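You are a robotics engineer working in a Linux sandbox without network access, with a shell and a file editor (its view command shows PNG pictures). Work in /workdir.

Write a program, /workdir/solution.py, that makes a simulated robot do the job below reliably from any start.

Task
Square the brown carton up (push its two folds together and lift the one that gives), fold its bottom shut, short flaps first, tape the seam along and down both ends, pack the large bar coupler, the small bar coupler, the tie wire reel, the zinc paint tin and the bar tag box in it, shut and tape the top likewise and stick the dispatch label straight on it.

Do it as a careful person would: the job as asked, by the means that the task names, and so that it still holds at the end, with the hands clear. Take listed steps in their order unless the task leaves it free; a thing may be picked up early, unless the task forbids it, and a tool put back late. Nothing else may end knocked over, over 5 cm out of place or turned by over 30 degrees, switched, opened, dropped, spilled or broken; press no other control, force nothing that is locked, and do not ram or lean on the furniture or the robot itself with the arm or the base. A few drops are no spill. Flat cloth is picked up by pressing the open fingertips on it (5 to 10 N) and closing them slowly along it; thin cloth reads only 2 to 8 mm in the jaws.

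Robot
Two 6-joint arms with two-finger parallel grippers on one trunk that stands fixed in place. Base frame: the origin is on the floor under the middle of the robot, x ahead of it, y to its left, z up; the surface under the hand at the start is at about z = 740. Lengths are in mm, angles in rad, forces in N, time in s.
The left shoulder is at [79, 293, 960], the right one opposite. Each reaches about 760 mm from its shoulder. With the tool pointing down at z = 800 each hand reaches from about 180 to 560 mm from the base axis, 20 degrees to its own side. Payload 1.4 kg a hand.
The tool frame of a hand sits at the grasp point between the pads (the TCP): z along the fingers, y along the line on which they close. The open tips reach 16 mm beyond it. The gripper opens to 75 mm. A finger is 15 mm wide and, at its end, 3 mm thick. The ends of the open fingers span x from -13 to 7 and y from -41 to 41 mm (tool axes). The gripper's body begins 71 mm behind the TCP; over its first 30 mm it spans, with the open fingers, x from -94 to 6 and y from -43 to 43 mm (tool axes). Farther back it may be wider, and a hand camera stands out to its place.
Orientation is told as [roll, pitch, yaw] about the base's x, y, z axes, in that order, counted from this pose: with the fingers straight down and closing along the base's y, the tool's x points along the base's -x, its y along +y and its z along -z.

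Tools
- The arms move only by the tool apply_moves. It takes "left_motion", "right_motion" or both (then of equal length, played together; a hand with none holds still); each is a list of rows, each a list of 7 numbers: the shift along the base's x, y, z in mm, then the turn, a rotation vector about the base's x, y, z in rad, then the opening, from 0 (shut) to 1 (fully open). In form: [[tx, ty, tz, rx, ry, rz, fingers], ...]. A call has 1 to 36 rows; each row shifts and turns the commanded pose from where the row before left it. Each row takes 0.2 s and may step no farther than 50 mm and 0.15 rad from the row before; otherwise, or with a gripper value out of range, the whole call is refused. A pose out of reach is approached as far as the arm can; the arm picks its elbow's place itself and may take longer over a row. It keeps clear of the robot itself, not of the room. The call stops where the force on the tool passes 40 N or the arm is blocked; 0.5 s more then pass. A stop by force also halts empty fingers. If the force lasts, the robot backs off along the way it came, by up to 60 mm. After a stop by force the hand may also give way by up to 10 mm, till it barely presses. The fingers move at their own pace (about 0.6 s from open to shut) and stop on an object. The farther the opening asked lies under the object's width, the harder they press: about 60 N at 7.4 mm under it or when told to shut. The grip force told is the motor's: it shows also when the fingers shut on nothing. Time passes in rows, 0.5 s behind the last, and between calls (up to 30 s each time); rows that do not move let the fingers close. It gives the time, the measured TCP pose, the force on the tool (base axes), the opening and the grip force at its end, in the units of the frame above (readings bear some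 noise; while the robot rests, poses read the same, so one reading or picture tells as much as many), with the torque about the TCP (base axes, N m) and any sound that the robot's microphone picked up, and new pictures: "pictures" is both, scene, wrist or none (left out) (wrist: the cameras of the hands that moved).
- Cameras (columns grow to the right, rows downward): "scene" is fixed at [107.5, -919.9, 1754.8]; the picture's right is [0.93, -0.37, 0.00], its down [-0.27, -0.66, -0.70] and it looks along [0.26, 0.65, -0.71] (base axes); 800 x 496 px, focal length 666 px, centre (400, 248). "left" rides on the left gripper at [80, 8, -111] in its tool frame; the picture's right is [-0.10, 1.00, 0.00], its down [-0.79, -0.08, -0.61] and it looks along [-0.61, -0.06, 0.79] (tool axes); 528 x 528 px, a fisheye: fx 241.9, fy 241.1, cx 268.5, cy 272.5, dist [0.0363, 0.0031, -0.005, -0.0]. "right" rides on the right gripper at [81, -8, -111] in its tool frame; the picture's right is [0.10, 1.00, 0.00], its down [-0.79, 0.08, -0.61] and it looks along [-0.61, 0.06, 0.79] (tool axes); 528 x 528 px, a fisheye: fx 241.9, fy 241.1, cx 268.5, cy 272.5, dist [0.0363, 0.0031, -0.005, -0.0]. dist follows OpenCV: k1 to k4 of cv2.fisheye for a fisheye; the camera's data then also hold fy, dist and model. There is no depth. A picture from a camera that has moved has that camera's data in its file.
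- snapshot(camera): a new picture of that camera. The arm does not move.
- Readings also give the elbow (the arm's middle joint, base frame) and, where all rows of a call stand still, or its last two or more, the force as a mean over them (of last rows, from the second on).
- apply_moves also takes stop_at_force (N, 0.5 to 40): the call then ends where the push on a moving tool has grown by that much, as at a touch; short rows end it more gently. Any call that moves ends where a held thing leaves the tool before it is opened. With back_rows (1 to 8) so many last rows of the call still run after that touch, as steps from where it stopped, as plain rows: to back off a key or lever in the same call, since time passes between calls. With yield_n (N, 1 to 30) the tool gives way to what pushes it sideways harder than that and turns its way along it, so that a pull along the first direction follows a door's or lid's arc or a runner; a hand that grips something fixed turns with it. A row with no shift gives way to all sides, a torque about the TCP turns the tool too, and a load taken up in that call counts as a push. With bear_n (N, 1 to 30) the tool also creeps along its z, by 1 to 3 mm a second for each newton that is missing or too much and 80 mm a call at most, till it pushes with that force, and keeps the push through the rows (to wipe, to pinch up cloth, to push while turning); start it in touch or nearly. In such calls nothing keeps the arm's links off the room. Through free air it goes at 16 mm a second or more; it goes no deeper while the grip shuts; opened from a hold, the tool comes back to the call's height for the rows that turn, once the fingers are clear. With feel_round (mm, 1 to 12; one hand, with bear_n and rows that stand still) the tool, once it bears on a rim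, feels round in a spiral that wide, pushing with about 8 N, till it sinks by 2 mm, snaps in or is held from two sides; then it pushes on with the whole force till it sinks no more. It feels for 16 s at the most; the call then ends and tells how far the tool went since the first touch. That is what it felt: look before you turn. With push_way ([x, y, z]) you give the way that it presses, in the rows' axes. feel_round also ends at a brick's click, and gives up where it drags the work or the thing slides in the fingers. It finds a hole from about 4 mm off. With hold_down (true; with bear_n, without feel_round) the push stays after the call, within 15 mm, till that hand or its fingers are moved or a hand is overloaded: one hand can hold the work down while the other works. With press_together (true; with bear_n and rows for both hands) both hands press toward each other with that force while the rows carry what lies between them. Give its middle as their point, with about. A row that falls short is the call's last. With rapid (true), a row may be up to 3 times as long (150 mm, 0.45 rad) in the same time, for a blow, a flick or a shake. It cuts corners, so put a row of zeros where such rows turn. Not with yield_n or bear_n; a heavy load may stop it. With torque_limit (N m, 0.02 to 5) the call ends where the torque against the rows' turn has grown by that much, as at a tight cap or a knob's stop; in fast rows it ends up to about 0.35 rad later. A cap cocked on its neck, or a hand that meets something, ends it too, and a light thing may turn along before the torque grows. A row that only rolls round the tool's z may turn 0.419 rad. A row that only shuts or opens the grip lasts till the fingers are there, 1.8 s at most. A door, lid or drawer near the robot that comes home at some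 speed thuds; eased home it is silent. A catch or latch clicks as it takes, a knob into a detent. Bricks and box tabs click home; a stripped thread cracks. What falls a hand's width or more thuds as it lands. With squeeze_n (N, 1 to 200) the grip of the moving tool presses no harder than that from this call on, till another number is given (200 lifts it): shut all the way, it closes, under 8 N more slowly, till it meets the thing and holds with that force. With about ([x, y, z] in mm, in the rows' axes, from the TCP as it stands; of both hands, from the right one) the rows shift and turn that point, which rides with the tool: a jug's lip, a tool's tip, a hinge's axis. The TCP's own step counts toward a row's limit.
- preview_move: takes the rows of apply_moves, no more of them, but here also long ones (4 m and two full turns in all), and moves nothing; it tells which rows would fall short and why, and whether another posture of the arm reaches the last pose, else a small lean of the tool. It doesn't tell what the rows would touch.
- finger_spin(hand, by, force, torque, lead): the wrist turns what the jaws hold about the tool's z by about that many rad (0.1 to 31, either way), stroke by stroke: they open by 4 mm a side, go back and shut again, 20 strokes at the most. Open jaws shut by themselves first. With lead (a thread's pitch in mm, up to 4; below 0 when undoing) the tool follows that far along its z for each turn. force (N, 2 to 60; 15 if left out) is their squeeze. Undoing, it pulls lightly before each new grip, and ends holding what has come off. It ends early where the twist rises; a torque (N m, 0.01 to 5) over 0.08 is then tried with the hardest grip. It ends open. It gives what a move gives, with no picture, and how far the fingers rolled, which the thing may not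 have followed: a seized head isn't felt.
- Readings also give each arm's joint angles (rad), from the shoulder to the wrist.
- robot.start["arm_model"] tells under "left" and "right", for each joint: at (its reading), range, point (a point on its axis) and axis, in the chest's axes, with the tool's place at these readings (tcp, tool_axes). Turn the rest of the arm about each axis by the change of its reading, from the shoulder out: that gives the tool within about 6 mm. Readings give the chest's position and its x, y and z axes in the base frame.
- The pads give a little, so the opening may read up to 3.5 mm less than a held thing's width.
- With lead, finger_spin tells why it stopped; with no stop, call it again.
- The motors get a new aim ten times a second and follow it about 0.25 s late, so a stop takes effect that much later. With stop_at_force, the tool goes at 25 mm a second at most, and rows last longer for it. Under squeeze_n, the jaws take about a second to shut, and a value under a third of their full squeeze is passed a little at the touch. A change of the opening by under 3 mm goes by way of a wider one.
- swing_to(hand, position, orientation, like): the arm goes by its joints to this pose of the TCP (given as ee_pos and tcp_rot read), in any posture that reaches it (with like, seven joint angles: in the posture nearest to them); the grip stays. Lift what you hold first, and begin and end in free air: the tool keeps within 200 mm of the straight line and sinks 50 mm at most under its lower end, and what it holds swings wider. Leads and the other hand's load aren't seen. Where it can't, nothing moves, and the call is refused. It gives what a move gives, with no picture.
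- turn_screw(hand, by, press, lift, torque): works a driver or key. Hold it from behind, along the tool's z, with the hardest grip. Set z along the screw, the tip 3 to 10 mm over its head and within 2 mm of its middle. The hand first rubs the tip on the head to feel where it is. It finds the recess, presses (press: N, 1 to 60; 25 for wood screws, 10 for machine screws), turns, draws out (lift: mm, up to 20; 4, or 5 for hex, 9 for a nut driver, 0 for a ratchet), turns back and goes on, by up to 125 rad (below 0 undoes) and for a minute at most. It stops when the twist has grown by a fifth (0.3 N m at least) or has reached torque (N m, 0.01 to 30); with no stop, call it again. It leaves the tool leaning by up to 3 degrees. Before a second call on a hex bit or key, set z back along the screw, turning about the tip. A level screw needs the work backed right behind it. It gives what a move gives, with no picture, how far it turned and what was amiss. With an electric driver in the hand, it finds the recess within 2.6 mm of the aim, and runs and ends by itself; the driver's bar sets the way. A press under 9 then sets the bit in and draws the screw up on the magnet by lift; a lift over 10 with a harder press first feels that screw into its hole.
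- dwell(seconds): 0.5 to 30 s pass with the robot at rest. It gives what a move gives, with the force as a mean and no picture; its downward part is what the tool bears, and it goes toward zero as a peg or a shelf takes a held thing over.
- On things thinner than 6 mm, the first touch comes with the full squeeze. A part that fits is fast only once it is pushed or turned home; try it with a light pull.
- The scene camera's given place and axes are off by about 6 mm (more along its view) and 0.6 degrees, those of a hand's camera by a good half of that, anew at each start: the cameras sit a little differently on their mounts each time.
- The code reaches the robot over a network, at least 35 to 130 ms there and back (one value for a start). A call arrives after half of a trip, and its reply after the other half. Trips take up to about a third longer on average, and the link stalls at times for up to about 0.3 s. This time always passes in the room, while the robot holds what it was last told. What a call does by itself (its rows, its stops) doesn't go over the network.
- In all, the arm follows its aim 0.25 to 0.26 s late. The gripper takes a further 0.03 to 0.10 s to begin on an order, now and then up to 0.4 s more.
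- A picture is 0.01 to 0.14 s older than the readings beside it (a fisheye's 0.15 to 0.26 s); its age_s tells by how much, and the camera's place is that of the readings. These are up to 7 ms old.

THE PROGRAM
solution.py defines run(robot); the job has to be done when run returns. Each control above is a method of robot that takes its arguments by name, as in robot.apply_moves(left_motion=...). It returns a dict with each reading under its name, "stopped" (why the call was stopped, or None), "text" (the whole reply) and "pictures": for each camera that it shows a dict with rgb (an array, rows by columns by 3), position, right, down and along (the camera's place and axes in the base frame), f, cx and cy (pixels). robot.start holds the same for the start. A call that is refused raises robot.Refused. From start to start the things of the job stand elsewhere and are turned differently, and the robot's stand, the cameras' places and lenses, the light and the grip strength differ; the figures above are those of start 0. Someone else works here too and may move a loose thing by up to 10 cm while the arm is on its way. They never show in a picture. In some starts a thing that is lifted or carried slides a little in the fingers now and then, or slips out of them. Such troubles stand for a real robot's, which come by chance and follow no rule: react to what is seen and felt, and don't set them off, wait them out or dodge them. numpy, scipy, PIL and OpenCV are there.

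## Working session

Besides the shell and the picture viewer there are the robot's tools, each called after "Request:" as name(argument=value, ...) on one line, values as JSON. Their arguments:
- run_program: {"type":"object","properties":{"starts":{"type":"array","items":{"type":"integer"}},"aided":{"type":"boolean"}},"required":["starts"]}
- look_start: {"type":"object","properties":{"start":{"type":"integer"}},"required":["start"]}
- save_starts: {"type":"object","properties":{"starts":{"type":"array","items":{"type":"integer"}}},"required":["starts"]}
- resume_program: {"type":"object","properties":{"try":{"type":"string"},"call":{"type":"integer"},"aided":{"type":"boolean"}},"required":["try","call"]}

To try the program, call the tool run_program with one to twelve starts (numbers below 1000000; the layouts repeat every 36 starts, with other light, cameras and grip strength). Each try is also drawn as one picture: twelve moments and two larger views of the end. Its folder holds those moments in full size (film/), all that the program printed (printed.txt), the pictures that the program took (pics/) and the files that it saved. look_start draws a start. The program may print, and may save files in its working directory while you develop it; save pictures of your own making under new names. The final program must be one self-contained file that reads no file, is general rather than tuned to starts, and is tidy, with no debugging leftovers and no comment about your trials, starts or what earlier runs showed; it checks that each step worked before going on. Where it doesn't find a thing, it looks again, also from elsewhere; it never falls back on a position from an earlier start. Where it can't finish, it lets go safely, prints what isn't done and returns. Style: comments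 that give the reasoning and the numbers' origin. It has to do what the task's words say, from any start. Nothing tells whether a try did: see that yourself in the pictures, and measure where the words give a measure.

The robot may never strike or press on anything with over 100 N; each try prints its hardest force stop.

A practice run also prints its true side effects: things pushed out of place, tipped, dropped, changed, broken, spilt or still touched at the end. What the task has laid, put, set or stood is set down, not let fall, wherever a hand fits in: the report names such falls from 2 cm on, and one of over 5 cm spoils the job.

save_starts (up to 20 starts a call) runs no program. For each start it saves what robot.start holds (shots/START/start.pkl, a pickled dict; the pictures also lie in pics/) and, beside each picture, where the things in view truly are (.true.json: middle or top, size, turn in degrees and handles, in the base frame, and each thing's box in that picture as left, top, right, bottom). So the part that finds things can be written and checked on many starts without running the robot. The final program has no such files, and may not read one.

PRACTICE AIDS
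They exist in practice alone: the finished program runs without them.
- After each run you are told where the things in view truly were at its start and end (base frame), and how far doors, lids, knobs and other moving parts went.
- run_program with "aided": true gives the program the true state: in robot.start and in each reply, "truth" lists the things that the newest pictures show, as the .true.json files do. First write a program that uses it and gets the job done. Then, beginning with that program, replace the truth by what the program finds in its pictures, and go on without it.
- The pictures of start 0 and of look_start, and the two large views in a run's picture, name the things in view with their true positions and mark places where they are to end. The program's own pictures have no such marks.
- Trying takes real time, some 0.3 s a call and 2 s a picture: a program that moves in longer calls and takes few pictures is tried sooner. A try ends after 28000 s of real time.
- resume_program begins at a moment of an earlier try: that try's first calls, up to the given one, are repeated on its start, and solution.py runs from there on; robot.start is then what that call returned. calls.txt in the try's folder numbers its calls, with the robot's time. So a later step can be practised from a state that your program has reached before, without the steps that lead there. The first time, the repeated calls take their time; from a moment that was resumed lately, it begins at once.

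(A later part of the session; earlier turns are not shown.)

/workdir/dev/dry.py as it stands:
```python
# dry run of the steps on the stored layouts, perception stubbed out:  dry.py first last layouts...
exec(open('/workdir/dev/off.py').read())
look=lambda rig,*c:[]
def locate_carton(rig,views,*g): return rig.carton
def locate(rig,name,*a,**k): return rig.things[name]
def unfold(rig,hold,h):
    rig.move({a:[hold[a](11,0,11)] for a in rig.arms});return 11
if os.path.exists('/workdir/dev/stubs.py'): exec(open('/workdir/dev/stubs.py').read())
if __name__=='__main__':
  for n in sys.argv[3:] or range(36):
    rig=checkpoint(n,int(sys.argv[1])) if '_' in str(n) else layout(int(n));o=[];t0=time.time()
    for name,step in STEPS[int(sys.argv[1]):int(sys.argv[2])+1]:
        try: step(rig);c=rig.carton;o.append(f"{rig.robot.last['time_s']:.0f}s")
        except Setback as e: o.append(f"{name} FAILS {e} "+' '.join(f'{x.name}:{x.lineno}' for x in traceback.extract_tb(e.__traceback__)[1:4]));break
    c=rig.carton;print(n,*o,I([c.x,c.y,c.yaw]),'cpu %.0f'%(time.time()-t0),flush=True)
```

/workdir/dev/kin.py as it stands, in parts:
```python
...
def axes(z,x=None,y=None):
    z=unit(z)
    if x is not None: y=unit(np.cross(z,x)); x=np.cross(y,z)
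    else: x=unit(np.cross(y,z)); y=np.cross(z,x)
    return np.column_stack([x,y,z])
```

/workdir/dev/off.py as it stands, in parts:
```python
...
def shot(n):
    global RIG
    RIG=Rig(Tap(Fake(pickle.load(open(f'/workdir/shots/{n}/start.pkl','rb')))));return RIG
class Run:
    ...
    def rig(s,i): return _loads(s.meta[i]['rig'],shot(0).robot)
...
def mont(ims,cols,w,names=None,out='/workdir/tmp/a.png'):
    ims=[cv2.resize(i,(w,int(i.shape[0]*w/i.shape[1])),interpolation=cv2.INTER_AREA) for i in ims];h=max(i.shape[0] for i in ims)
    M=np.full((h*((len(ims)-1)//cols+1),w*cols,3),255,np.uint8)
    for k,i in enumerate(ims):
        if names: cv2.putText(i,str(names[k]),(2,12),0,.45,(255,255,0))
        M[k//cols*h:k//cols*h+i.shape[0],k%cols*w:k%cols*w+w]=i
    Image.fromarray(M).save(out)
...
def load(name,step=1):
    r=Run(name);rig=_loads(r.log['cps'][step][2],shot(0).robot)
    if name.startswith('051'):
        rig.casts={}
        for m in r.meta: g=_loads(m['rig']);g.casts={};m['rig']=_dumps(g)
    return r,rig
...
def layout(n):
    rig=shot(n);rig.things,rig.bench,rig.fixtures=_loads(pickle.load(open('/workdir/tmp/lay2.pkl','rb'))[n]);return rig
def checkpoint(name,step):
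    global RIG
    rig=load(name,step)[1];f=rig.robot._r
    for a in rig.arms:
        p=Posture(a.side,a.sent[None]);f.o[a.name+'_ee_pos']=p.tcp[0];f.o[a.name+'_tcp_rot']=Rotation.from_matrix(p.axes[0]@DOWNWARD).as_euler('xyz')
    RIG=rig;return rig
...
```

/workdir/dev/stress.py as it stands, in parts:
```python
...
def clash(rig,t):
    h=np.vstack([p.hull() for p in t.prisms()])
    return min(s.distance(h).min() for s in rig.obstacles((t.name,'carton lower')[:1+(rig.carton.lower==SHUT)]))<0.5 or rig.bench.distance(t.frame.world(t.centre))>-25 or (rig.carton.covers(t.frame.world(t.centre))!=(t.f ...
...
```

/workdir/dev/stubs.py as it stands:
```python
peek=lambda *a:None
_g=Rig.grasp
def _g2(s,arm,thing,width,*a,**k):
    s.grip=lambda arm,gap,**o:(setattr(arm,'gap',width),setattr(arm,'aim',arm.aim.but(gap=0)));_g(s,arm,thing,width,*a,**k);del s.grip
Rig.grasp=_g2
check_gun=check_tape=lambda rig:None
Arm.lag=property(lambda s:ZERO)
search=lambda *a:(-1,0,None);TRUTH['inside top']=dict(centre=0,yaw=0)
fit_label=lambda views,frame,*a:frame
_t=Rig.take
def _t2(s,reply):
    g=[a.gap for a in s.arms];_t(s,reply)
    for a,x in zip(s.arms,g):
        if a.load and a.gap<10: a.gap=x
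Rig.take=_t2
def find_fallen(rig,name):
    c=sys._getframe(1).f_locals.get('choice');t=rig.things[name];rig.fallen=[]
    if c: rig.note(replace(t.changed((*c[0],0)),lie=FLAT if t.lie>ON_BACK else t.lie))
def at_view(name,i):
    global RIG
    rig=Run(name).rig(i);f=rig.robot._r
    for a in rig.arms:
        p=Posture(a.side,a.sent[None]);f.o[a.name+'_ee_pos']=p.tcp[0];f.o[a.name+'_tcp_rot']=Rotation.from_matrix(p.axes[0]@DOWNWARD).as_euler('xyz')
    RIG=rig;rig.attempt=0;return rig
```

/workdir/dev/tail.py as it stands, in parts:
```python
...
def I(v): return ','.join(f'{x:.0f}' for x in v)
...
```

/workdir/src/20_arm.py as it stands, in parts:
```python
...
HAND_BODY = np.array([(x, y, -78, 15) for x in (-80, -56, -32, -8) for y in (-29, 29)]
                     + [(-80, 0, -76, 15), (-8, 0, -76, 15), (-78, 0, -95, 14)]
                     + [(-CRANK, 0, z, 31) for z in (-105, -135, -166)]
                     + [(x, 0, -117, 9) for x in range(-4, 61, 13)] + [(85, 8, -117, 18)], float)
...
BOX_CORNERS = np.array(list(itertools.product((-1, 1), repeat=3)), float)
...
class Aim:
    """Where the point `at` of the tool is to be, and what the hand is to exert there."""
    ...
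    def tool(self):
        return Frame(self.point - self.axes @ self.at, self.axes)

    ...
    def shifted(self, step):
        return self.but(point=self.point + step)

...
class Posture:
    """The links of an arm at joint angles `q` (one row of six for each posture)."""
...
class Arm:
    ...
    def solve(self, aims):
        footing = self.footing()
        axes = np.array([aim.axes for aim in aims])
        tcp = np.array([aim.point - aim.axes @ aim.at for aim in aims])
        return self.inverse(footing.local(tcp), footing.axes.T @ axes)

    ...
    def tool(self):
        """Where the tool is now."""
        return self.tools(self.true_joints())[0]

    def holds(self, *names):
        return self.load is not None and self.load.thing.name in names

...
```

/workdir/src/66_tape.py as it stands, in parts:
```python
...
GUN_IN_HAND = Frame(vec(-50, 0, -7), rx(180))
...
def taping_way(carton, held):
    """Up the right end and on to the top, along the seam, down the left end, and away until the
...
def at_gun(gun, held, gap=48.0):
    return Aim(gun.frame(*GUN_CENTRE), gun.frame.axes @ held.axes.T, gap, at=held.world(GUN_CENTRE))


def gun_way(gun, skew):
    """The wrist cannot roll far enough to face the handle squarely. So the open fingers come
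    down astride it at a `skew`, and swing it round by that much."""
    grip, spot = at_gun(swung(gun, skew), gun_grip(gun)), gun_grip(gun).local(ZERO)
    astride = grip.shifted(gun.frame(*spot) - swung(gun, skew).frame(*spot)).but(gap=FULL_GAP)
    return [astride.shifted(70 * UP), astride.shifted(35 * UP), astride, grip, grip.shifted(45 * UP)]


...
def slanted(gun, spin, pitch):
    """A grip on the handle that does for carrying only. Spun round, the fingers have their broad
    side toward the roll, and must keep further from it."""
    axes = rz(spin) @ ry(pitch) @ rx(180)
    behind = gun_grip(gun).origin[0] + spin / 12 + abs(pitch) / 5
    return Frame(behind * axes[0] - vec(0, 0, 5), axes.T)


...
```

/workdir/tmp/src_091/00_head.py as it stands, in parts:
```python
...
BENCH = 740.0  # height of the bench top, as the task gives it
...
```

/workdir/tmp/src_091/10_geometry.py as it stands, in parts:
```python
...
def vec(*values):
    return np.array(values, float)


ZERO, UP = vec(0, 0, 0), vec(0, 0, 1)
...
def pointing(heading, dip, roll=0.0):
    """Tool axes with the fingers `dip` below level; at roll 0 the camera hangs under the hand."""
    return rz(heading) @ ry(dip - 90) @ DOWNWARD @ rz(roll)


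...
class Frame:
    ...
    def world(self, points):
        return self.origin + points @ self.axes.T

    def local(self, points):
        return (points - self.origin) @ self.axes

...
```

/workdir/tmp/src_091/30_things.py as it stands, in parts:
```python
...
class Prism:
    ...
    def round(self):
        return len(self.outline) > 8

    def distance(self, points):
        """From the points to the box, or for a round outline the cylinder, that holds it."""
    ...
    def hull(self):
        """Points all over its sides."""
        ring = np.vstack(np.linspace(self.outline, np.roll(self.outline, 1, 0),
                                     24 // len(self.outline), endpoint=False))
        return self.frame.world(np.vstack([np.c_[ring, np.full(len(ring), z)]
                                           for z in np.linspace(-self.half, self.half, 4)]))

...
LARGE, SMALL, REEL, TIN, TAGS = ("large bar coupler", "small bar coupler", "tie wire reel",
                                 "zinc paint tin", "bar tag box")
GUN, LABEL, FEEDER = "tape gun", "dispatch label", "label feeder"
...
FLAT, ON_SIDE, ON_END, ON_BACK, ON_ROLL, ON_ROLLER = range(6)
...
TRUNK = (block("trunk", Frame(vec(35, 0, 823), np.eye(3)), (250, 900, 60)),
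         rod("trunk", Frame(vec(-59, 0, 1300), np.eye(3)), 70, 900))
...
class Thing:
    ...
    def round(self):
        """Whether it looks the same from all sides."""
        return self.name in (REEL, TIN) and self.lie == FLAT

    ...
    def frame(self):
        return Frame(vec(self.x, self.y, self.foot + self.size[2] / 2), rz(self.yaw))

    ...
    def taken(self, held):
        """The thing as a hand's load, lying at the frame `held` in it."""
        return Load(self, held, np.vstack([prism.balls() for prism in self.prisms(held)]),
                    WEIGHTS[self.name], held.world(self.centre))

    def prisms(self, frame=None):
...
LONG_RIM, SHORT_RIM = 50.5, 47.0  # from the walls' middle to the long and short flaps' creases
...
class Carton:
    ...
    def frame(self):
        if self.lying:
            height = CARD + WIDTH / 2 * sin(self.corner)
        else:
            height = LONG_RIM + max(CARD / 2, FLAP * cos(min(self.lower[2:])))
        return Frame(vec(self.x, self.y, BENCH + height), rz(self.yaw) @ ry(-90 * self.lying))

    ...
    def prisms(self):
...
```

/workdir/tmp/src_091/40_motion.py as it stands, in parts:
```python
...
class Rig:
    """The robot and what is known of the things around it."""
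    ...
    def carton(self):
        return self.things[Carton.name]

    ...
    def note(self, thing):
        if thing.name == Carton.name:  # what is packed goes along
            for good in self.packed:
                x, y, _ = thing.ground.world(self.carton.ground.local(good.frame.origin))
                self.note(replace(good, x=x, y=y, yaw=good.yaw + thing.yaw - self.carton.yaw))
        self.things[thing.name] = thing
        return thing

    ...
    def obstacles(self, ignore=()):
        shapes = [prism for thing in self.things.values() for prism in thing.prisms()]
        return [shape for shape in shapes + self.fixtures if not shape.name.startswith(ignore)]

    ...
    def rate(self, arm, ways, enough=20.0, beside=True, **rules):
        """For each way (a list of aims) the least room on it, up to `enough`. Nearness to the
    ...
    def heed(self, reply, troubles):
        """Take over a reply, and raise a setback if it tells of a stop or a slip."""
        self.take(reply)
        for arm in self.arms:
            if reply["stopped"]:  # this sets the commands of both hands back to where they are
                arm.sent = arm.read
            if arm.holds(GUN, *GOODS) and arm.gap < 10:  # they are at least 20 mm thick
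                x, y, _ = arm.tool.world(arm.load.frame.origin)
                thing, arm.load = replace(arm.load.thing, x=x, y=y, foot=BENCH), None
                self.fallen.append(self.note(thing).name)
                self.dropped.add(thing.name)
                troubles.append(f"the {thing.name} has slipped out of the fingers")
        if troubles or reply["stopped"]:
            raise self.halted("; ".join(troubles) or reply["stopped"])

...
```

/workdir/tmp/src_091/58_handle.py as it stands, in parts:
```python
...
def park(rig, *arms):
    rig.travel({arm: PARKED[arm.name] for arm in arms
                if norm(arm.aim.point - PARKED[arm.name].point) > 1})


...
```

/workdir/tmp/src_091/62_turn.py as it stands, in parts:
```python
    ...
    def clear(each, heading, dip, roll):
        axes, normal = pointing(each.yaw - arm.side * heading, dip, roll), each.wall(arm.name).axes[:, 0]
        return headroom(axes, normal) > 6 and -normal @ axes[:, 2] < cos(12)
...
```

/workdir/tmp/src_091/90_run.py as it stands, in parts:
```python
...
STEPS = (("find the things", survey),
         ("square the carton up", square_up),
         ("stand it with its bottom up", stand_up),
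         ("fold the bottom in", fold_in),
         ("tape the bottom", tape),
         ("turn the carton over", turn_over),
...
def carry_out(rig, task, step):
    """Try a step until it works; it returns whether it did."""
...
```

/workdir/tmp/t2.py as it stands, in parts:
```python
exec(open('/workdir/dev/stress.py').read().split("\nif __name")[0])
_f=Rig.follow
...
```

View /workdir/tmp/a.png

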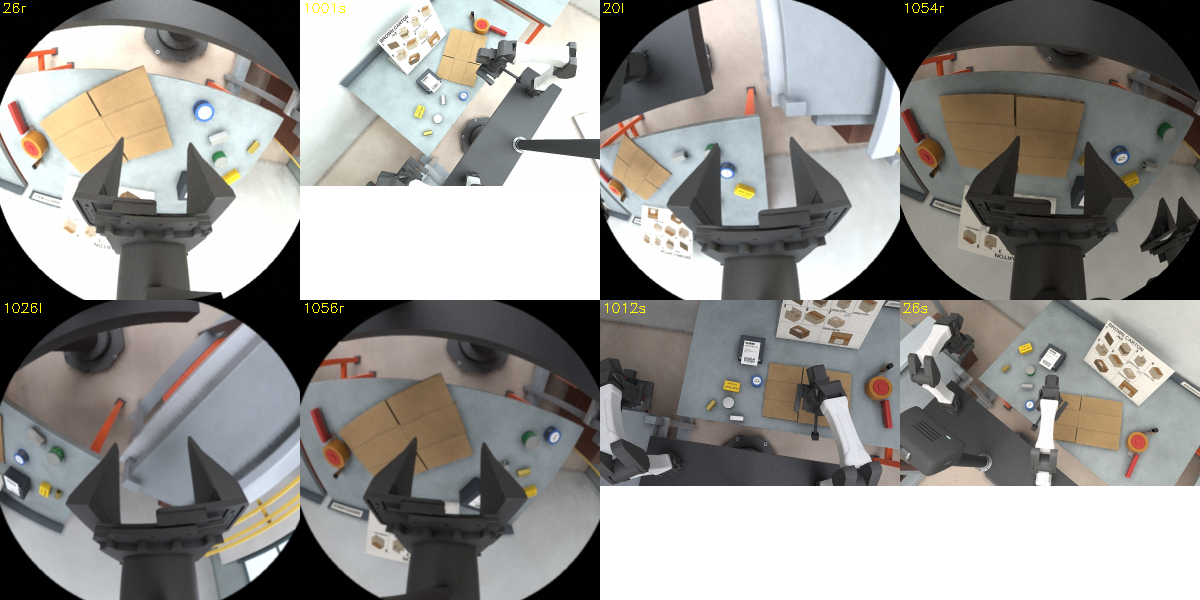

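```bash
cd /workdir && for f in runs/08[5-9]*/out.txt runs/091*/out.txt; do grep "SETBACK.*slipped out" $f | grep "pack:" | grep -v "take_up" | sed "s/, '_move2.*//; s/has slipped out of the fingers//; s/, 'follow.*//; s|^|$f |" | cut -c6-170; done; echo; cat runs/08[4-9]*/out.txt runs/091*/out.txt | grep "SETBACK.*slipped out" | sed "s/SETBACK [0-9]* the .* has slipped out of the fingers//; s/:[0-9]*//g; s/, '_move2.*//; s/, 'follow.*//" | sort | uniq -c | sort -rn; grep -l "== 11" runs/08[4-9]*/out.txt runs/091*/out.txt | wc -l; grep -A12 "fish 7,0 288" runs/092_start58/out.txt | cut -c1-170;  grep -B8 -A4 "fish 7,90 180,3,2,5" runs/092_start61/out.txt | cut -c1-170; grep -n "SIZES = " -A4 src/30_things.py; grep -n "LIES" -A3 src/30_things.py | head -30
```

```text
      5  ['pack', 'take_up', 'pass_on', 'shift', 'fetch', 'take'
      4  ['tape', 'run_gun', 'travel'
      3  ['pack', 'take_up', 'pass_on', 'shift', 'travel'
      2  ['tape', 'return_gun', 'lay_gun', 'travel'
      2  ['pack', 'line_up', 'travel'
      1  ['tape', 'run_gun'
      1  ['square_up', 'make_room', 'shift', 'travel'
      1  ['pack', 'take_up', 'pass_on', 'shift', 'put', 'lower'
      1  ['pack', 'take_up', 'pass_on', 'make_room', 'shift', 'fetch', 'take'
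      1  ['pack', 'take_up', 'fetch', 'take'
37
  fish 7,0 288,1,3,-1,16,23,31,27
  search zinc paint tin 0 747 0.03 477,-166 -> 0.00 401,-167,70 true 404,-165,766
  search zinc paint tin 0 747 0.30 414,-169 -> 0.95 403,-166,70 true 404,-165,766
pack the zinc paint tin: a finger has come down on the zinc paint tin
SETBACK 330 a finger has come down on the zinc paint tin ['pack:3007', 'fish_out:2996', 'take:1782']
 330  l at 389,291,1241 lag -1,1,1 0,0,0 F 0,0,-0 gap 0.0
 330  r at 399,-165,790 lag -4,1,22 1,1,-0 F 1,-0,14 gap 75.0
      truth 456,-137,7,90 bbf=90 fbf=90 lbf=90 rbf=90 btf=0 ftf=1 ltf=1? rtf=1 bw=91 lw=89 rw=89
  match 0.80 0.95 278 454,-139,7,90,0,0
  search bar tag box 0 740 0.88 278,251 -> 0.98 277,248,84 true 276,245,755
  search zinc paint tin 0 740 0.10 578,-10 -> 0.00 403,-166,70 true 404,-165,766
  search zinc paint tin 1 740 0.11 575,-6 -> 0.00 403,-166,70 true 404,-165,766
  search zinc paint tin 0 747 0.52 401,-160 -> 0.97 403,-163,70 true 404,-165,766
  search zinc paint tin 0 740 0.16 572,-15 -> 0.00 458,-174,0 true 402,-142,770
  search zinc paint tin 1 740 0.21 377,-152 -> 0.00 458,-174,0 true 402,-142,770
  search zinc paint tin 0 747 0.30 395,-150 -> 0.88 396,-139,0 true 402,-142,770
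  search zinc paint tin 1 747 0.51 398,-149 -> 0.89 400,-137,76 true 402,-142,770
  search zinc paint tin 0 740 0.07 377,-157 -> 0.00 400,-137,76 true 402,-142,770
  search zinc paint tin 1 740 0.05 378,-168 -> 0.00 400,-137,76 true 402,-142,770
  search zinc paint tin 0 747 0.24 395,-154 -> 0.84 392,-140,76 true 402,-142,770
  search zinc paint tin 1 747 0.36 405,-153 -> 0.81 402,-142,96 true 402,-142,770
  fish 7,90 180,3,2,5,-3,41,15,2
  search zinc paint tin 1 747 0.05 500,-240 -> 0.00 402,-142,96 true 402,-142,770
  search zinc paint tin 1 747 0.40 404,-159 -> 0.84 393,-161,91 true 402,-142,770
  search zinc paint tin 1 747 0.03 482,-163 -> 0.63 392,-151,95 true 402,-142,770
  search zinc paint tin 1 747 0.04 515,-139 -> 0.62 393,-165,93 true 402,-142,770
62:SIZES = {LARGE: (60, 37, 32), SMALL: (50, 30, 26), REEL: (56, 56, 30), TIN: (52, 52, 40),
63-         TAGS: (75, 45, 30), GUN: (127, 20, 58), FEEDER: (118, 120, 75), LABEL: (114, 76, 0.4)}
64-GOODS = LARGE, SMALL, REEL, TIN, TAGS
65-WEIGHTS = {LARGE: 3.2, SMALL: 1.5, REEL: 1.5, TIN: 1.2, TAGS: 0.6, GUN: 4.0}  # as the wrist tells
66-# The gun's length, width and frame are those of its handle, with x toward the nose.
73:LIES = np.eye(3), rx(90), rz(90) @ ry(-90) @ rx(180), rx(180), ry(-21) @ rx(-90), ry(-6.7) @ rx(90)
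74:OTHER_LIES = {LARGE: [ON_END], SMALL: [ON_END], REEL: [ON_SIDE], TIN: [ON_SIDE],
75-              TAGS: [ON_SIDE, ON_END], GUN: [ON_BACK, ON_ROLL, ON_ROLLER], FEEDER: []}
76-# The robot's own beam and mast.
77-TRUNK = (block("trunk", Frame(vec(35, 0, 823), np.eye(3)), (250, 900, 60)),
--
92:        return np.abs(LIES[self.lie]) @ SIZES[self.name]
93-
94-    @property
95-    def round(self):
--
106:        return LIES[self.lie] @ GUN_CENTRE * (self.name == GUN)
107-
108-    def changed(self, by):
109-        return replace(self, x=self.x + by[0], y=self.y + by[1], yaw=self.yaw + by[2])
--
117:        name, frame = self.name, (frame or self.frame).child(ZERO, LIES[self.lie])
118-        if name == GUN:  # its side plate matters only when that is on top
119-            return [block(name, frame, (127, 20, 28)),
120-                    rod(name, frame.child(TAPE_ROLL), 106, 49),
```

```bash
cd /workdir && python3 - <<'E'
exec(open('/workdir/dev/off.py').read())
for n,c in(('084_start5',315),('084_start9',290)):
    r=Run(n);ids=[i for i,m in enumerate(r.meta) if c<=m['call']<=c+4]
    for i in ids[-1:]:
        g=r.rig(i);T=r.meta[i]['truth'];print(n,i,r.meta[i]['call'],g.fallen,[a.load for a in g.arms],{k:I(T[k]['centre'])+'@%d'%T[k]['call'] for k in (LARGE,REEL)},g.things.get(REEL),g.carton,sorted(set(vars(shot(0)))-set(vars(g))),sorted(set(vars(shot(0).left))-set(vars(g.left))))
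E
grep -n "def covers" -B2 -A5 src/30_things.py; grep -n "def ground" -B1 -A6 src/30_things.py; grep -n "^FLOOR" src/*.py
```

```text
084_start5 121 318 ['tie wire reel'] [None, None] {'large bar coupler': '457,-239,763@318', 'tie wire reel': '508,171,755@318'} Thing(name='tie wire reel', x=np.float64(495.71745977275685), y=np.float64(-103.06484143560873), yaw=np.float64(149.30108169716203), foot=740.0, lie=1) Carton(x=np.float64(452.040924574711), y=np.float64(-137.29612071014898), yaw=np.float64(3.459467360592358), lying=False, corner=np.float64(89.99981911982803), upper=(0.0, 0.0, 0.0, 0.0), lower=(90.0, 90.0, 90.0, 90.0)) ['dropped'] []
084_start9 113 293 ['large bar coupler'] [None, None] {'large bar coupler': '425,42,770@293', 'tie wire reel': '531,45,755@293'} Thing(name='tie wire reel', x=np.float64(529.0969525304995), y=np.float64(51.486233193668255), yaw=np.float64(0.0), foot=740.0, lie=0) Carton(x=np.float64(441.0310586322728), y=np.float64(-132.7888987592663), yaw=np.float64(5.7707339036778), lying=False, corner=np.float64(90.00062935899747), upper=(0.0, 0.0, 2.0, 0.0), lower=(90.0, 90.0, 90.0, 90.0)) ['dropped'] []
173-                       corner=max(self.corner + sum(by[3:]), 1))
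174-
175:    def covers(self, points):
176-        return (np.abs(self.ground.local(points)[..., :2]) < (WIDTH / 2, LENGTH / 2)).all(-1)
177-
178-    def folded(self, **angles):
179-        return replace(self, upper=tuple(map(angles.get, SIDES, self.upper)))
180-
161-    @property
162:    def ground(self):
163-        """The level frame on the bench under the carton's middle."""
164-        return Frame(vec(self.x, self.y, BENCH), rz(self.yaw))
165-
166-    @property
167-    def taped(self):
168-        return SHUT in (self.upper, self.lower)
src/30_things.py:134:FLOOR = BENCH + 2 * CARD
```

```bash
cd /workdir && for f in runs/089_start28 runs/089_start16; do echo $f; grep -E "SETBACK|GAVE|thud" $f/out.txt | sed "s/, '_move2.*//; s/, 'follow.*//" | cut -c1-150 | head -8; done; grep -h "slipped" runs/090*/printed.txt | cut -c1-120; grep -H "search .* 747 .*true [0-9]*,-[0-9]*,7" runs/08[4-9]*/out.txt | awk '{print $1}' | uniq -c | sort -rn | head -5
```

```text
runs/089_start28
SETBACK 248 the small bar coupler cannot be passed to the right hand ['pack:2946', 'take_up:2930', 'pass_on:2916']
SETBACK 257 the small bar coupler cannot be passed to the right hand ['pack:2946', 'take_up:2930', 'pass_on:2916']
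SETBACK 265 the small bar coupler cannot be passed to the right hand ['pack:2946', 'take_up:2930', 'pass_on:2916']
SETBACK 277 the small bar coupler cannot be passed to the right hand ['pack:2946', 'take_up:2930', 'pass_on:2916']
SETBACK 285 the small bar coupler cannot be passed to the right hand ['pack:2946', 'take_up:2930', 'pass_on:2916']
SETBACK 293 the small bar coupler cannot be passed to the right hand ['pack:2946', 'take_up:2930', 'pass_on:2916']
SETBACK 305 the small bar coupler cannot be passed to the right hand ['pack:2946', 'take_up:2930', 'pass_on:2916']
SETBACK 313 the small bar coupler cannot be passed to the right hand ['pack:2946', 'take_up:2930', 'pass_on:2916']
runs/089_start16
SETBACK 317 the zinc paint tin has slipped out of the fingers ['pack:2946', 'take_up:2930', 'pass_on:2914', 'shift:2812', 'travel:944'
SETBACK 486 the tape gun has slipped out of the fingers ['tape:2689', 'return_gun:2613', 'lay_gun:2604', 'travel:944'
SETBACK 555 the right hand has no room (-322 mm at best) ['tape:2689', 'return_gun:2615', 'move_gun:2502', 'line_up:1741', 'best:731']
SETBACK 564 the right hand has no room (-322 mm at best) ['tape:2689', 'return_gun:2615', 'move_gun:2502', 'line_up:1741', 'best:731']
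SETBACK 572 the right hand has no room (-322 mm at best) ['tape:2689', 'return_gun:2615', 'move_gun:2502', 'line_up:1741', 'best:731']
SETBACK 580 the right hand has no room (-322 mm at best) ['tape:2689', 'return_gun:2615', 'move_gun:2502', 'line_up:1741', 'best:731']
SETBACK 588 the right hand has no room (-322 mm at best) ['tape:2689', 'return_gun:2615', 'move_gun:2502', 'line_up:1741', 'best:731']
SETBACK 596 the right hand has no room (-322 mm at best) ['tape:2689', 'return_gun:2615', 'move_gun:2502', 'line_up:1741', 'best:731']
tape the top: the tape gun has slipped out of the fingers
tape the top: the tape gun has slipped out of the fingers
tape the top: the tape gun has slipped out of the fingers
pack the small bar coupler: the small bar coupler has slipped out of the fingers
pack the zinc paint tin: the zinc paint tin has slipped out of the fingers
tape the top: the tape gun has slipped out of the fingers
tape the bottom: the tape gun has slipped out of the fingers
      5 runs/089_start35/out.txt:
      5 runs/089_start34/out.txt:
      5 runs/089_start33/out.txt:
      5 runs/089_start32/out.txt:
      5 runs/089_start31/out.txt:
```

```bash
cd /workdir && grep -A14 "SETBACK 486" runs/089_start16/out.txt | grep -v "search" | cut -c1-120; grep "search tape" runs/089_start16/out.txt | tail -1; cat > tmp/rt.py <<'E'
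exec(open('/workdir/dev/dry.py').read().split("if __name__")[0])
_f=Rig.follow
def _f2(s,tracks,goals):
    a=s.right
    if a in tracks and a.holds(GUN):
        P=Posture(a.side,tracks[a]);c=P.tcp+P.axes@a.load.centre;k=np.linspace(0,len(c)-1,9).astype(int)
        nose=P.axes@a.load.frame.axes[:,0];up=P.axes@a.load.frame.axes[:,2]
        sys.stderr.write(f"{sys._getframe(2).f_code.co_name} {len(c)} "+' '.join(I(c[i])+'/%.0f'%math.degrees(math.acos(up[i,2])) for i in k)+'\n')
    _f(s,tracks,goals)
Rig.follow=_f2
for n in sys.argv[1:]:
    for step in (4,12):
        rig=checkpoint(n,step);sys.stderr.write(f'{n} {step} {I([rig.carton.x,rig.carton.y])}\n')
        try: STEPS[step][1](rig)
        except Setback as e: sys.stderr.write(f'FAIL {e}\n')
E
(python3 tmp/rt.py 091_start52 2>tmp/o1 >/dev/null & python3 tmp/rt.py 092_start49 2>tmp/o2 >/dev/null; wait); cat tmp/o1 tmp/o2; cat dev/stress.py; ls dev/s tmp/*.py | head -50 | tr '\n' ' '
```

```text
SETBACK 486 the tape gun has slipped out of the fingers ['tape:2689', 'return_gun:2613', 'lay_gun:2604', 'travel:944', '
 486  l at 390,289,1239 lag 0,0,0 0,0,0 F 1,-0,1 gap 0.0
 486  r at 567,-529,814 lag 0,0,0 0,0,0 F -2,0,-1 gap 0.0
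      truth 448,-137,6,90 bbf=90? fbf=90 lbf=90? rbf=90 btf=90 ftf=90 ltf=90? rtf=90 bw=91 lw=89? rw=89
  match 0.90 0.94 154 455,-137,6,90,90,90
  match 0.90 0.88 189 455,-137,6,90,40,52
  match 0.90 0.94 154 455,-137,6,90,90,90
  search tape gun 5 740 0.33 554,-554 -> 0.14 555,-552,100 true 531,-471,769
091_start52 4 425,-136
move_gun 11 571,-566,797/1 566,-560,796/2 560,-554,795/2 555,-548,794/2 543,-536,794/2 537,-530,795/2 530,-524,796/2 524,-518,797/2 516,-510,799/1
run_gun 33 517,-507,815/1 520,-487,848/13 514,-468,876/25 501,-450,898/36 486,-436,914/47 470,-424,927/58 459,-413,943/69 448,-402,962/80 436,-388,978/89
lay_gun 51 423,130,1062/89 532,60,1006/82 602,-63,997/77 631,-206,1001/73 625,-334,944/60 598,-388,880/43 569,-428,843/28 543,-465,822/14 516,-510,809/1
move_gun 11 519,-514,798/1 526,-519,797/2 532,-525,795/2 538,-531,795/2 550,-543,794/2 556,-549,795/2 561,-555,795/2 567,-561,796/2 575,-570,798/1
091_start52 12 448,-139
move_gun 10 571,-569,797/1 565,-562,796/2 559,-555,795/2 552,-548,795/2 546,-540,794/2 539,-533,795/2 532,-526,796/2 525,-520,797/2 516,-510,799/1
run_gun 33 519,-508,810/1 532,-489,816/14 537,-471,822/26 535,-453,828/38 528,-438,834/50 519,-424,843/61 507,-412,855/71 493,-400,873/81 477,-389,893/89
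lay_gun 53 421,127,982/89 474,114,951/86 540,97,940/83 613,23,942/80 680,-142,937/74 675,-271,881/58 607,-396,818/32 541,-463,804/12 516,-510,809/1
move_gun 11 519,-514,798/1 526,-520,797/2 532,-526,796/2 538,-532,795/2 550,-544,794/2 556,-551,795/2 562,-557,795/2 567,-563,796/2 575,-572,798/1
092_start49 4 434,-139
run_gun 34 603,-426,811/2 613,-419,823/15 613,-414,833/27 606,-413,841/39 596,-414,848/50 583,-419,855/61 558,-425,885/70 511,-420,923/78 444,-395,976/89
lay_gun 49 439,119,1067/89 561,23,1069/90 623,-88,1000/78 632,-182,945/65 626,-233,911/56 623,-234,883/43 624,-237,861/27 619,-329,832/12 596,-425,806/1
092_start49 12 458,-133
run_gun 37 597,-398,808/1 610,-394,818/15 613,-393,830/31 609,-396,838/43 600,-404,849/58 592,-414,861/69 579,-427,884/83 565,-438,911/93 481,-389,891/89
lay_gun 45 444,131,978/89 518,120,948/86 601,44,896/75 638,-32,863/63 654,-124,840/49 653,-199,827/37 640,-286,815/23 623,-356,810/12 596,-426,806/1
# planning stress test with perfect perception: stress.py first last [step]; saves the state at a give-up in tmp/st/
exec(open('/workdir/dev/dry.py').read().split("if __name__")[0])
import contextlib
os.makedirs('/workdir/tmp/st',exist_ok=True)
if not os.path.exists('/workdir/tmp/faults.pkl'):
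    pickle.dump([[a.faults for a in load(os.path.basename(d))[1].arms] for d in sorted(glob.glob('/workdir/runs/08[489]*'))],open('/workdir/tmp/faults.pkl','wb'))
FAULTS=pickle.load(open('/workdir/tmp/faults.pkl','rb'));R=np.random.default_rng(0);NOTES=[];PSLIP=0;LANDED={}
def clash(rig,t):
    h=np.vstack([p.hull() for p in t.prisms()])
    return min(s.distance(h).min() for s in rig.obstacles((t.name,'carton lower')[:1+(rig.carton.lower==SHUT)]))<0.5 or rig.bench.distance(t.frame.world(t.centre))>-25 or (rig.carton.covers(t.frame.world(t.centre))!=(t.foot>=FLOOR))
def land(rig,t,c):
    lies=[FLAT]*3+OTHER_LIES[t.name]+[ON_BACK]*(t.name==GUN);lie=lies[R.integers(len(lies))]
    inside=t.name!=GUN and rig.carton.lower==SHUT and rig.carton.covers(c)
    for k in range(3000):
        n=replace(t,x=0,y=0,yaw=R.uniform(-180,180) if t.name!=GUN else math.degrees(math.atan2(*rig.right.tool.axes[1::-1,2]))+R.normal(0,20+k/30),lie=lie,foot=FLOOR if inside else BENCH)
        p=c-n.frame.world(n.centre)+R.normal(0,5+0.1*(c[2]-BENCH)+k/20,3);n=replace(n,x=p[0],y=p[1])
        if not clash(rig,n): return n
_am=Fake.apply_moves
def _am2(s,**k):
    rig=RIG;names=[f.name for f in traceback.extract_stack()]
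    for a in rig.arms:
        rows=k.get(a.name+'_motion',[])
        if a.holds(GUN,*GOODS) and ('follow' in names) and R.random()<PSLIP*len(rows):
            n=R.integers(len(rows))+1;o=_am(s,**{h:r[:n] for h,r in k.items()});_t(rig,o)
            t=LANDED[a.load.thing.name]=land(rig,a.load.thing,a.tool.world(a.load.centre));a.gap=0
            NOTES.append(f"[slip {t.name[:5]} {I([t.x,t.y,t.yaw,t.foot,t.lie])}]");return dict(o,stopped='slip')
    return _am(s,**k)
Fake.apply_moves=_am2
_ff=find_fallen
def find_fallen(rig,name):
    c=sys._getframe(1).f_locals.get('choice');t=rig.things[name];rig.fallen=[n for n in rig.fallen if n!=name]
    if name in LANDED: rig.note(LANDED.pop(name))
    elif c: rig.note(replace(t.changed((*(c[0]+R.normal(0,6,2)),R.normal(0,12))),lie=FLAT if t.lie>ON_BACK else t.lie))
def locate_carton(rig,views,*g):
    who=sys._getframe(1).f_code.co_name
    if who in('carry','square_up','slide_flat'): rig.note(rig.carton.changed(R.normal((-6*(who=='carry'),0,0),(7,4,2))))
    return rig.carton
def locate(rig,name,*a,**k):
    t=rig.things[name]
    if name in GOODS and t.foot<FLOOR and R.random()<PSLIP*25:
        for _ in range(50):
            n=t.changed(R.uniform(60,100)*rz(R.uniform(0,360))[:,0])
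            if not clash(rig,n): NOTES.append(f"[moved {name[:5]} {I([n.x,n.y])}]");return rig.note(n)
    return rig.note(t.changed(R.normal(0,(1.5,1.5,1))))
def failed(rig,e):
    if 'slipped' not in str(e):
        s=f"{e} "+'>'.join(x.name for x in traceback.extract_tb(e.__traceback__)[1:6])
        if not NOTES or re.sub(r'-?\d+','',s)!=re.sub(r'-?\d+','',NOTES[-1]): NOTES.append(s)
def setup(seed):
    global R,PSLIP
    R=np.random.default_rng(seed);rig=layout(seed%36);NOTES.clear();LANDED.clear();PSLIP=(seed//36%2)*0.0025
    for a,f in zip(rig.arms,FAULTS[R.integers(len(FAULTS))]): a.faults=f;rig.reset(a,75)
    d=R.normal(0,3,3)*(1,1,0)
    for t in list(rig.things.values()): rig.things[t.name]=t.changed(d+R.normal(0,(1.5,1.5,1)))
    rig.bench=replace(rig.bench,frame=Frame(rig.bench.frame.origin+R.normal(0,5,3)*(1,1,0),rig.bench.frame.axes));return rig
def restore(seed):
    global RIG
    rig=shot(0);f=rig.robot._r;blob,f.o=pickle.load(open(f'/workdir/tmp/st/{seed}.pkl','rb'));RIG=rig=_loads(blob,rig.robot);rig.attempt=0;return rig
if __name__=='__main__':
  for seed in eval(sys.argv[1]):
    if seed%36 in(8,18) and len(sys.argv)<3: continue
    rig=setup(seed);ok='ok';t0=time.time()
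    with contextlib.redirect_stdout(open(f'/workdir/tmp/st/{seed}.txt','w')):
        for i,step in enumerate(STEPS[1:],1):
            try: good=carry_out(rig,*step)
            except Exception as e: NOTES.append('CRASH '+repr(e)+'>'.join(f'{x.name}:{x.lineno}' for x in traceback.extract_tb(e.__traceback__)[1:]));good=False
            if not good: ok=f'FAIL{i}';pickle.dump((_dumps(rig),rig.robot._r.o),open(f'/workdir/tmp/st/{seed}.pkl','wb'));break
    print(seed,f'L{seed%36}',ok,f'{time.time()-t0:.0f}s',*NOTES,flush=True)
dev/s tmp/carve.py tmp/cast1.py tmp/cast2.py tmp/cast3.py tmp/chk1.py tmp/chk2.py tmp/chk3.py tmp/chk4.py tmp/chk5.py tmp/chk6.py tmp/chk7.py tmp/chk8.py tmp/chk9.py tmp/col.py tmp/e.py tmp/flip.py tmp/inbox.py tmp/k.py tmp/mk.py tmp/rt.py tmp/slots.py tmp/slots2.py tmp/slots3.py tmp/t.py tmp/t1.py tmp/t2.py tmp/t3.py tmp/t4.py tmp/t5.py tmp/t6.py tmp/t7.py tmp/t8.py tmp/t9.py tmp/vw.py tmp/x.py 
```

```bash
cd /workdir && cat > tmp/rec.py <<'E'
# can a gun lying at (x,y,yaw,lie) be picked directly (best room over slanted grips)?
exec(open('/workdir/dev/stress.py').read().split("if __name__=='__main__':\n  for seed")[0])
rig=checkpoint(sys.argv[1],13);gun0=rig.things[GUN];right=rig.right;body=HAND_BODY*vec(1,right.side,1,1)
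def room(gun):
    grips=[g for g in itertools.product((0,180),range(-50,51,10)) if all((p.distance(body[:,:3])>body[:,3]+8).all() for p in gun.prisms(slanted(gun,*g)))]
    return rig.rate(right,[[at_gun(gun,slanted(gun,*g)).shifted(z*UP) for z in(60,35,0)] for g in grips],beside=False,ignore=(GUN,),touch=('bench','carton')[:1+(gun.foot>BENCH)]).max()
for cx,cy,foot in [(440,130,0),(520,120,0),(600,44,0),(640,-40,0),(650,-125,0),(650,-200,0),(640,-290,0),(620,-360,0),(455,-80,104),(455,-135,104),(455,-200,104),(455,-340,0),(455,-420,0),(300,-135,0)]:
    o=''
    for lie in (FLAT,ON_BACK):
        for yaw in range(-180,180,20):
            n=replace(gun0,x=0,y=0,yaw=yaw,lie=lie,foot=BENCH+foot);p=vec(cx,cy,0)-n.frame.world(n.centre);n=replace(n,x=p[0],y=p[1])
            o+=' ' if not foot and clash(rig,n) else '#' if room(n)>5 else '.'
        o+='|'
    print('%4d %4d %3d'%(cx,cy,foot),o)
E
python3 tmp/rec.py 092_start49; grep -n "GUN_CENTRE =\|TAPE_ROLL =\|GUN_CENTRE,.*=" src/30_things.py
```

```text
 440  130   0 ........#### .. ..|.........#### . ..|
 520  120   0 .  ..  ..##  .....|.    .... ## . ...|
 600   44   0 ..   ...#..  . ...|     ...##    ....|
 640  -40   0   . .... .  ....  |   .......   ...  |
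 650 -125   0     ....    #...  |   ....      ..   |
 650 -200   0    ...     .#...  |   .....   .#..   |
 640 -290   0   ....   .###.... |   ....  .###..   |
 620 -360   0 ......  ####.... .|. .... .#####. ...|
 455  -80 104 ##################|##################|
 455 -135 104 ##################|##################|
 455 -200 104 ##################|##################|
 455 -340   0 #.    ..######  ##|##.    ..#     ###|
 455 -420   0 #### #############|####   ###########|
 300 -135   0                   |                  |
68:TAPE_ROLL, GUN_CENTRE = vec(125, 26.5, 0), vec(112, 15, 0)
```

```bash
cd /workdir; for n in 44 54; do grep -E "bench|SETBACK|GAVE" runs/091_start$n/out.txt | sed "s/, '_move2.*//; s/, 'follow.*//" | cut -c1-140 | head -4; done; cat > tmp/top.py <<'E'
exec(open('/workdir/dev/off.py').read())
ims=[]
for n in sys.argv[1:]:
    rig=checkpoint(n,1) if '_' in n else layout(int(n));im=np.full((520,620,3),255,np.uint8)
    f=lambda p:np.int32(np.c_[230-p[:,1]*.45,470-p[:,0]*.45])
    for s in [rig.bench,*TRUNK,*rig.obstacles()]:
        cv2.polylines(im,[cv2.convexHull(f(s.hull() if s is not rig.bench else s.frame.world(BOX_CORNERS*s.extent)))],True,(0,0,0) if s is rig.bench else (200,0,0) if s.name==GUN else (0,0,200),1)
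    w=replace(rig.carton,x=440,y=-137,yaw=6,corner=90,lying=False)
    for s in w.prisms(): cv2.polylines(im,[cv2.convexHull(f(s.hull()))],True,(0,170,0),1)
    for y in(293,-293): cv2.circle(im,tuple(f(np.array([[79,y]]))[0]),5,(0,0,0),-1)
    ims.append(im);print(n,[(t.name[:5],I([t.x,t.y,t.yaw])) for t in rig.things.values()])
mont(ims,2,620)
E
python3 tmp/top.py 091_start44 091_start54
```

```text
SETBACK 19 left hand out of reach, approached as far as the arm can: row 2 (row 2: the arm would meet the other arm; short by 12.0 mm and 0.
  bench 0.36 283,-475,-46,4,-100
SETBACK 81 there is no place where both hands reach the folds ['square_up:1991', 'slide_flat:1912']
SETBACK 89 there is no place where both hands reach the folds ['square_up:1991', 'slide_flat:1912']
  bench 0.38 301,-500,-46,12,-4
SETBACK 75 the tie wire reel is in the way ['square_up:1991', 'slide_flat:1927', 'make_room:2850']
SETBACK 83 the tie wire reel is in the way ['square_up:1991', 'slide_flat:1927', 'make_room:2850']
SETBACK 91 the tie wire reel is in the way ['square_up:1991', 'slide_flat:1927', 'make_room:2850']
091_start44 [('carto', '186,-438,-54'), ('tape ', '-128,-583,-35'), ('label', '438,-228,136'), ('bar t', '591,-107,-56'), ('tie w', '327,-153,0'), ('zinc ', '369,-69,0'), ('small', '370,50,-48'), ('large', '484,31,8')]
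091_start54 [('carto', '193,-383,-45'), ('tape ', '-99,-617,-35'), ('label', '526,-294,134'), ('bar t', '567,-138,-42'), ('tie w', '414,-148,0'), ('zinc ', '423,37,0'), ('small', '632,-99,-44'), ('large', '350,-6,28')]
```

View /workdir/tmp/a.png

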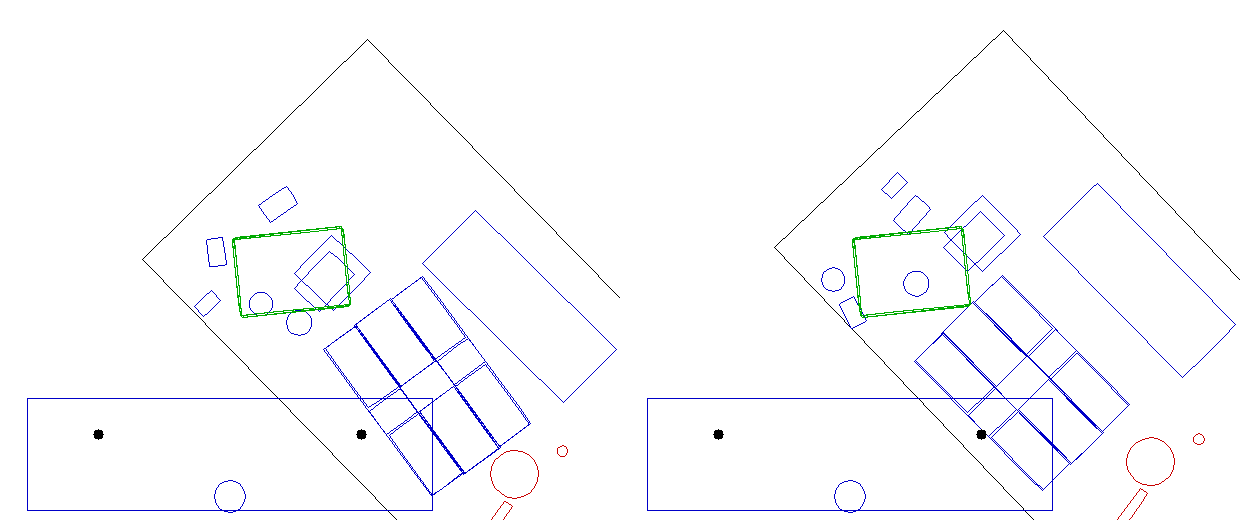

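```bash
cd /workdir && cat > tmp/rec2.py <<'E'
exec(open('/workdir/dev/stress.py').read().split("if __name__=='__main__':\n  for seed")[0])
ATTEMPTS=3
if len(sys.argv)>2: exec(open(sys.argv[2]).read())
RUNS=['092_start49','091_start52','092_start51','092_start57','092_start60','091_start40']
PTS=[(440,130),(520,120),(600,44),(640,-40),(650,-125),(650,-200),(640,-290),(620,-360)]
for seed in eval(sys.argv[1]):
    R=np.random.default_rng(seed);rig=checkpoint(RUNS[seed%6],13);NOTES.clear();t0=time.time();f=io.StringIO()
    with contextlib.redirect_stdout(f):
        park(rig,*rig.arms);g=rig.things[GUN];c=vec(*PTS[seed%8],0);lie=(FLAT,FLAT,ON_BACK)[R.integers(3)]
        for k in range(999):
            n=replace(g,x=0,y=0,yaw=R.normal((-90,-90,-90,-100,-120,120,90,50)[seed%8],35),lie=lie);p=c-n.frame.world(n.centre)+R.normal(0,20+k/10,3);n=replace(n,x=p[0],y=p[1])
            if not clash(rig,n): break
        rig.note(n);rig.tape_laid=True;ok=carry_out(rig,*STEPS[12])
    g=rig.things.get(GUN,n);print(seed,I([*n.frame.world(n.centre)[:2],n.yaw,n.lie]),'ok' if ok else 'FAIL at '+I([*g.frame.world(g.centre)[:2],g.yaw]),f.getvalue().count('  shove'),'%.0fs'%(time.time()-t0),*[x[:40] for x in NOTES[-1:]],flush=True)
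E
(timeout 280 python3 tmp/rec2.py "range(0,8)" > tmp/o1 & timeout 280 python3 tmp/rec2.py "range(8,16)" > tmp/o2; wait); cat tmp/o1 tmp/o2
```

```text
0 453,132,-95,3 FAIL at 408,79,-115 7 39s neither hand can get at the tape gun tap
1 527,94,-61,0 FAIL at 479,38,-54 6 17s neither hand can get at the tape gun tap
2 569,72,-86,3 FAIL at 569,72,-86 0 5s neither hand can get at the tape gun tap
3 648,-63,-142,3 FAIL at 648,-63,-142 0 2s neither hand can get at the tape gun tap
4 655,-93,-112,3 FAIL at 655,-93,-112 0 2s neither hand can get at the tape gun tap
5 645,-192,74,3 ok 0 4s
6 653,-260,137,0 FAIL at 616,-250,125 3 14s neither hand can get at the tape gun tap
7 615,-378,60,3 ok 0 3s
8 413,123,-137,3 FAIL at 391,46,-127 1 9s neither hand can get at the tape gun tap
9 487,133,-82,0 ok 2 18s the right hand has no room (-42 mm at be
10 580,21,-92,3 FAIL at 580,21,-92 0 4s neither hand can get at the tape gun tap
11 672,-42,-165,0 FAIL at 672,-42,-165 0 3s neither hand can get at the tape gun tap
12 665,-111,-83,0 FAIL at 624,-32,-47 9 47s the right hand has no room (-455 mm at b
13 684,-205,57,3 ok 0 5s
14 609,-348,56,0 ok 0 0s
15 591,-379,77,3 ok 0 3s
```

```bash
cd /workdir && grep -h "gun has slipped" runs/092*/out.txt | grep SETB | cut -c1-140; cat > tmp/cr.py <<'E'
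exec(open('/workdir/dev/off.py').read())
for step in (5,13):
  rig=checkpoint('092_start49',step);c=rig.carton;right=rig.right;rig.things.pop(GUN);right.load=Thing(GUN,0,0,0).taken(GUN_IN_HAND);top=c.frame(0,0,LONG_RIM)[2]
  a=taping_way(c,GUN_IN_HAND)[-1][-1];print('top',top,'away',I(c.frame.local(a.tool.world(right.load.centre))),right.solve([a])[0].round(2).tolist())
  for y in (200,120,40,-40,-120,-220,-330):
    o=[]
    for h,roll in ((30,-90),(0,-90),(-30,-90),(30,-60),(30,-120),(0,-120)):
        best='-'
        for dip in range(0,91,10):
            aim=Aim(c.frame(0,y,LONG_RIM),pointing(c.yaw+h,dip,roll),at=right.load.centre)
            b=right.load.balls;low=(aim.tool.world(b[:,:3])[:,2]-b[:,3]).min();aim=aim.shifted((top+22-low)*UP)
            if rig.rate(right,[[aim]],beside=False)[0]>12: best=f'{dip}({aim.point[2]-top:.0f},{right.solve([aim])[0][0,5]:.1f})'
        o.append('%-14s'%best)
    print('%5d'%y,*o)
  g=rig.gun_home;print('home',I([g.x,g.y,g.yaw]),right.solve([gun_way(g,20)[-1]])[0].round(2).tolist())
E
python3 tmp/cr.py; grep -n "def pointing" -A6 src/10_geometry.py; grep -n "def toward" -A12 src/20_arm.py
```

```text
SETBACK 689 the tape gun has slipped out of the fingers ['tape:2709', 'run_gun:2680', 'travel:946', 'follow:969', '_play2:3328', 'play:766',
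top 927.0 away -0,270,197 [[1.19, 0.85, 0.96, -0.21, 2.71, -0.76]]
  200 70(65,-1.1)    40(81,-0.7)    -              50(110,-0.7)   80(55,-1.7)    60(85,-1.1)   
  120 80(58,-1.3)    60(72,-0.7)    -              60(97,-0.8)    80(55,-1.8)    70(71,-1.2)   
   40 80(58,-1.4)    70(65,-0.9)    50(77,-0.4)    70(83,-0.9)    -              80(55,-1.4)   
  -40 90(50,-1.6)    80(58,-1.0)    70(65,-0.5)    80(67,-1.1)    -              90(50,-1.6)   
 -120 90(50,-1.8)    80(58,-1.2)    80(58,-0.7)    80(67,-1.3)    -              90(50,-1.8)   
 -220 10(85,-1.8)    90(50,-1.5)    80(58,-1.0)    90(50,-1.5)    -              -             
 -330 0(83,-1.6)     90(50,-1.8)    80(58,-1.2)    90(50,-1.8)    -              -             
home 478,-445,10 [[-0.4, 1.01, 1.04, 1.1, 1.58, 2.22]]
top 842.75 away -0,270,197 [[1.18, 0.92, 1.18, -0.5, 2.66, -0.76]]
  200 70(65,-1.2)    50(77,-0.7)    -              60(97,-0.7)    90(50,-1.8)    70(71,-1.2)   
  120 90(50,-1.3)    70(65,-0.8)    30(84,-0.3)    70(83,-0.8)    90(50,-1.9)    90(50,-1.3)   
   40 90(50,-1.5)    80(58,-0.9)    70(65,-0.4)    80(67,-1.0)    -              90(50,-1.5)   
  -40 90(50,-1.6)    90(50,-1.1)    80(58,-0.6)    90(50,-1.1)    -              90(50,-1.6)   
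 -120 90(50,-1.8)    90(50,-1.3)    90(50,-0.8)    90(50,-1.3)    -              90(50,-1.8)   
 -220 10(85,-1.8)    90(50,-1.5)    90(50,-1.0)    90(50,-1.5)    -              -             
 -330 -              90(50,-1.8)    90(50,-1.3)    90(50,-1.8)    -              -             
home 478,-445,10 [[-0.4, 1.01, 1.04, 1.1, 1.58, 2.22]]
69:def pointing(heading, dip, roll=0.0):
70-    """Tool axes with the fingers `dip` below level; at roll 0 the camera hangs under the hand."""
71-    return rz(heading) @ ry(dip - 90) @ DOWNWARD @ rz(roll)
72-
73-
74-@dataclass(frozen=True)
75-class Frame:
73:    def toward(self, goal, shares):
74-        """Aims on the straight way to `goal`."""
75-        start, turn = self.tool(*goal.at), turn_between(self.axes, goal.axes)
76-        return [goal.but(point=start + s * (goal.point - start),
77-                         axes=rotation(s * turn) @ self.axes,
78-                         force=self.force + s * (goal.force - self.force),
79-                         torque=self.torque + s * (goal.torque - self.torque)) for s in shares]
80-
81-
82-@dataclass(frozen=True)
83-class Load:
84-    """A thing in a hand: its frame and the balls that cover it, both in the tool frame."""
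85-    thing: object
```

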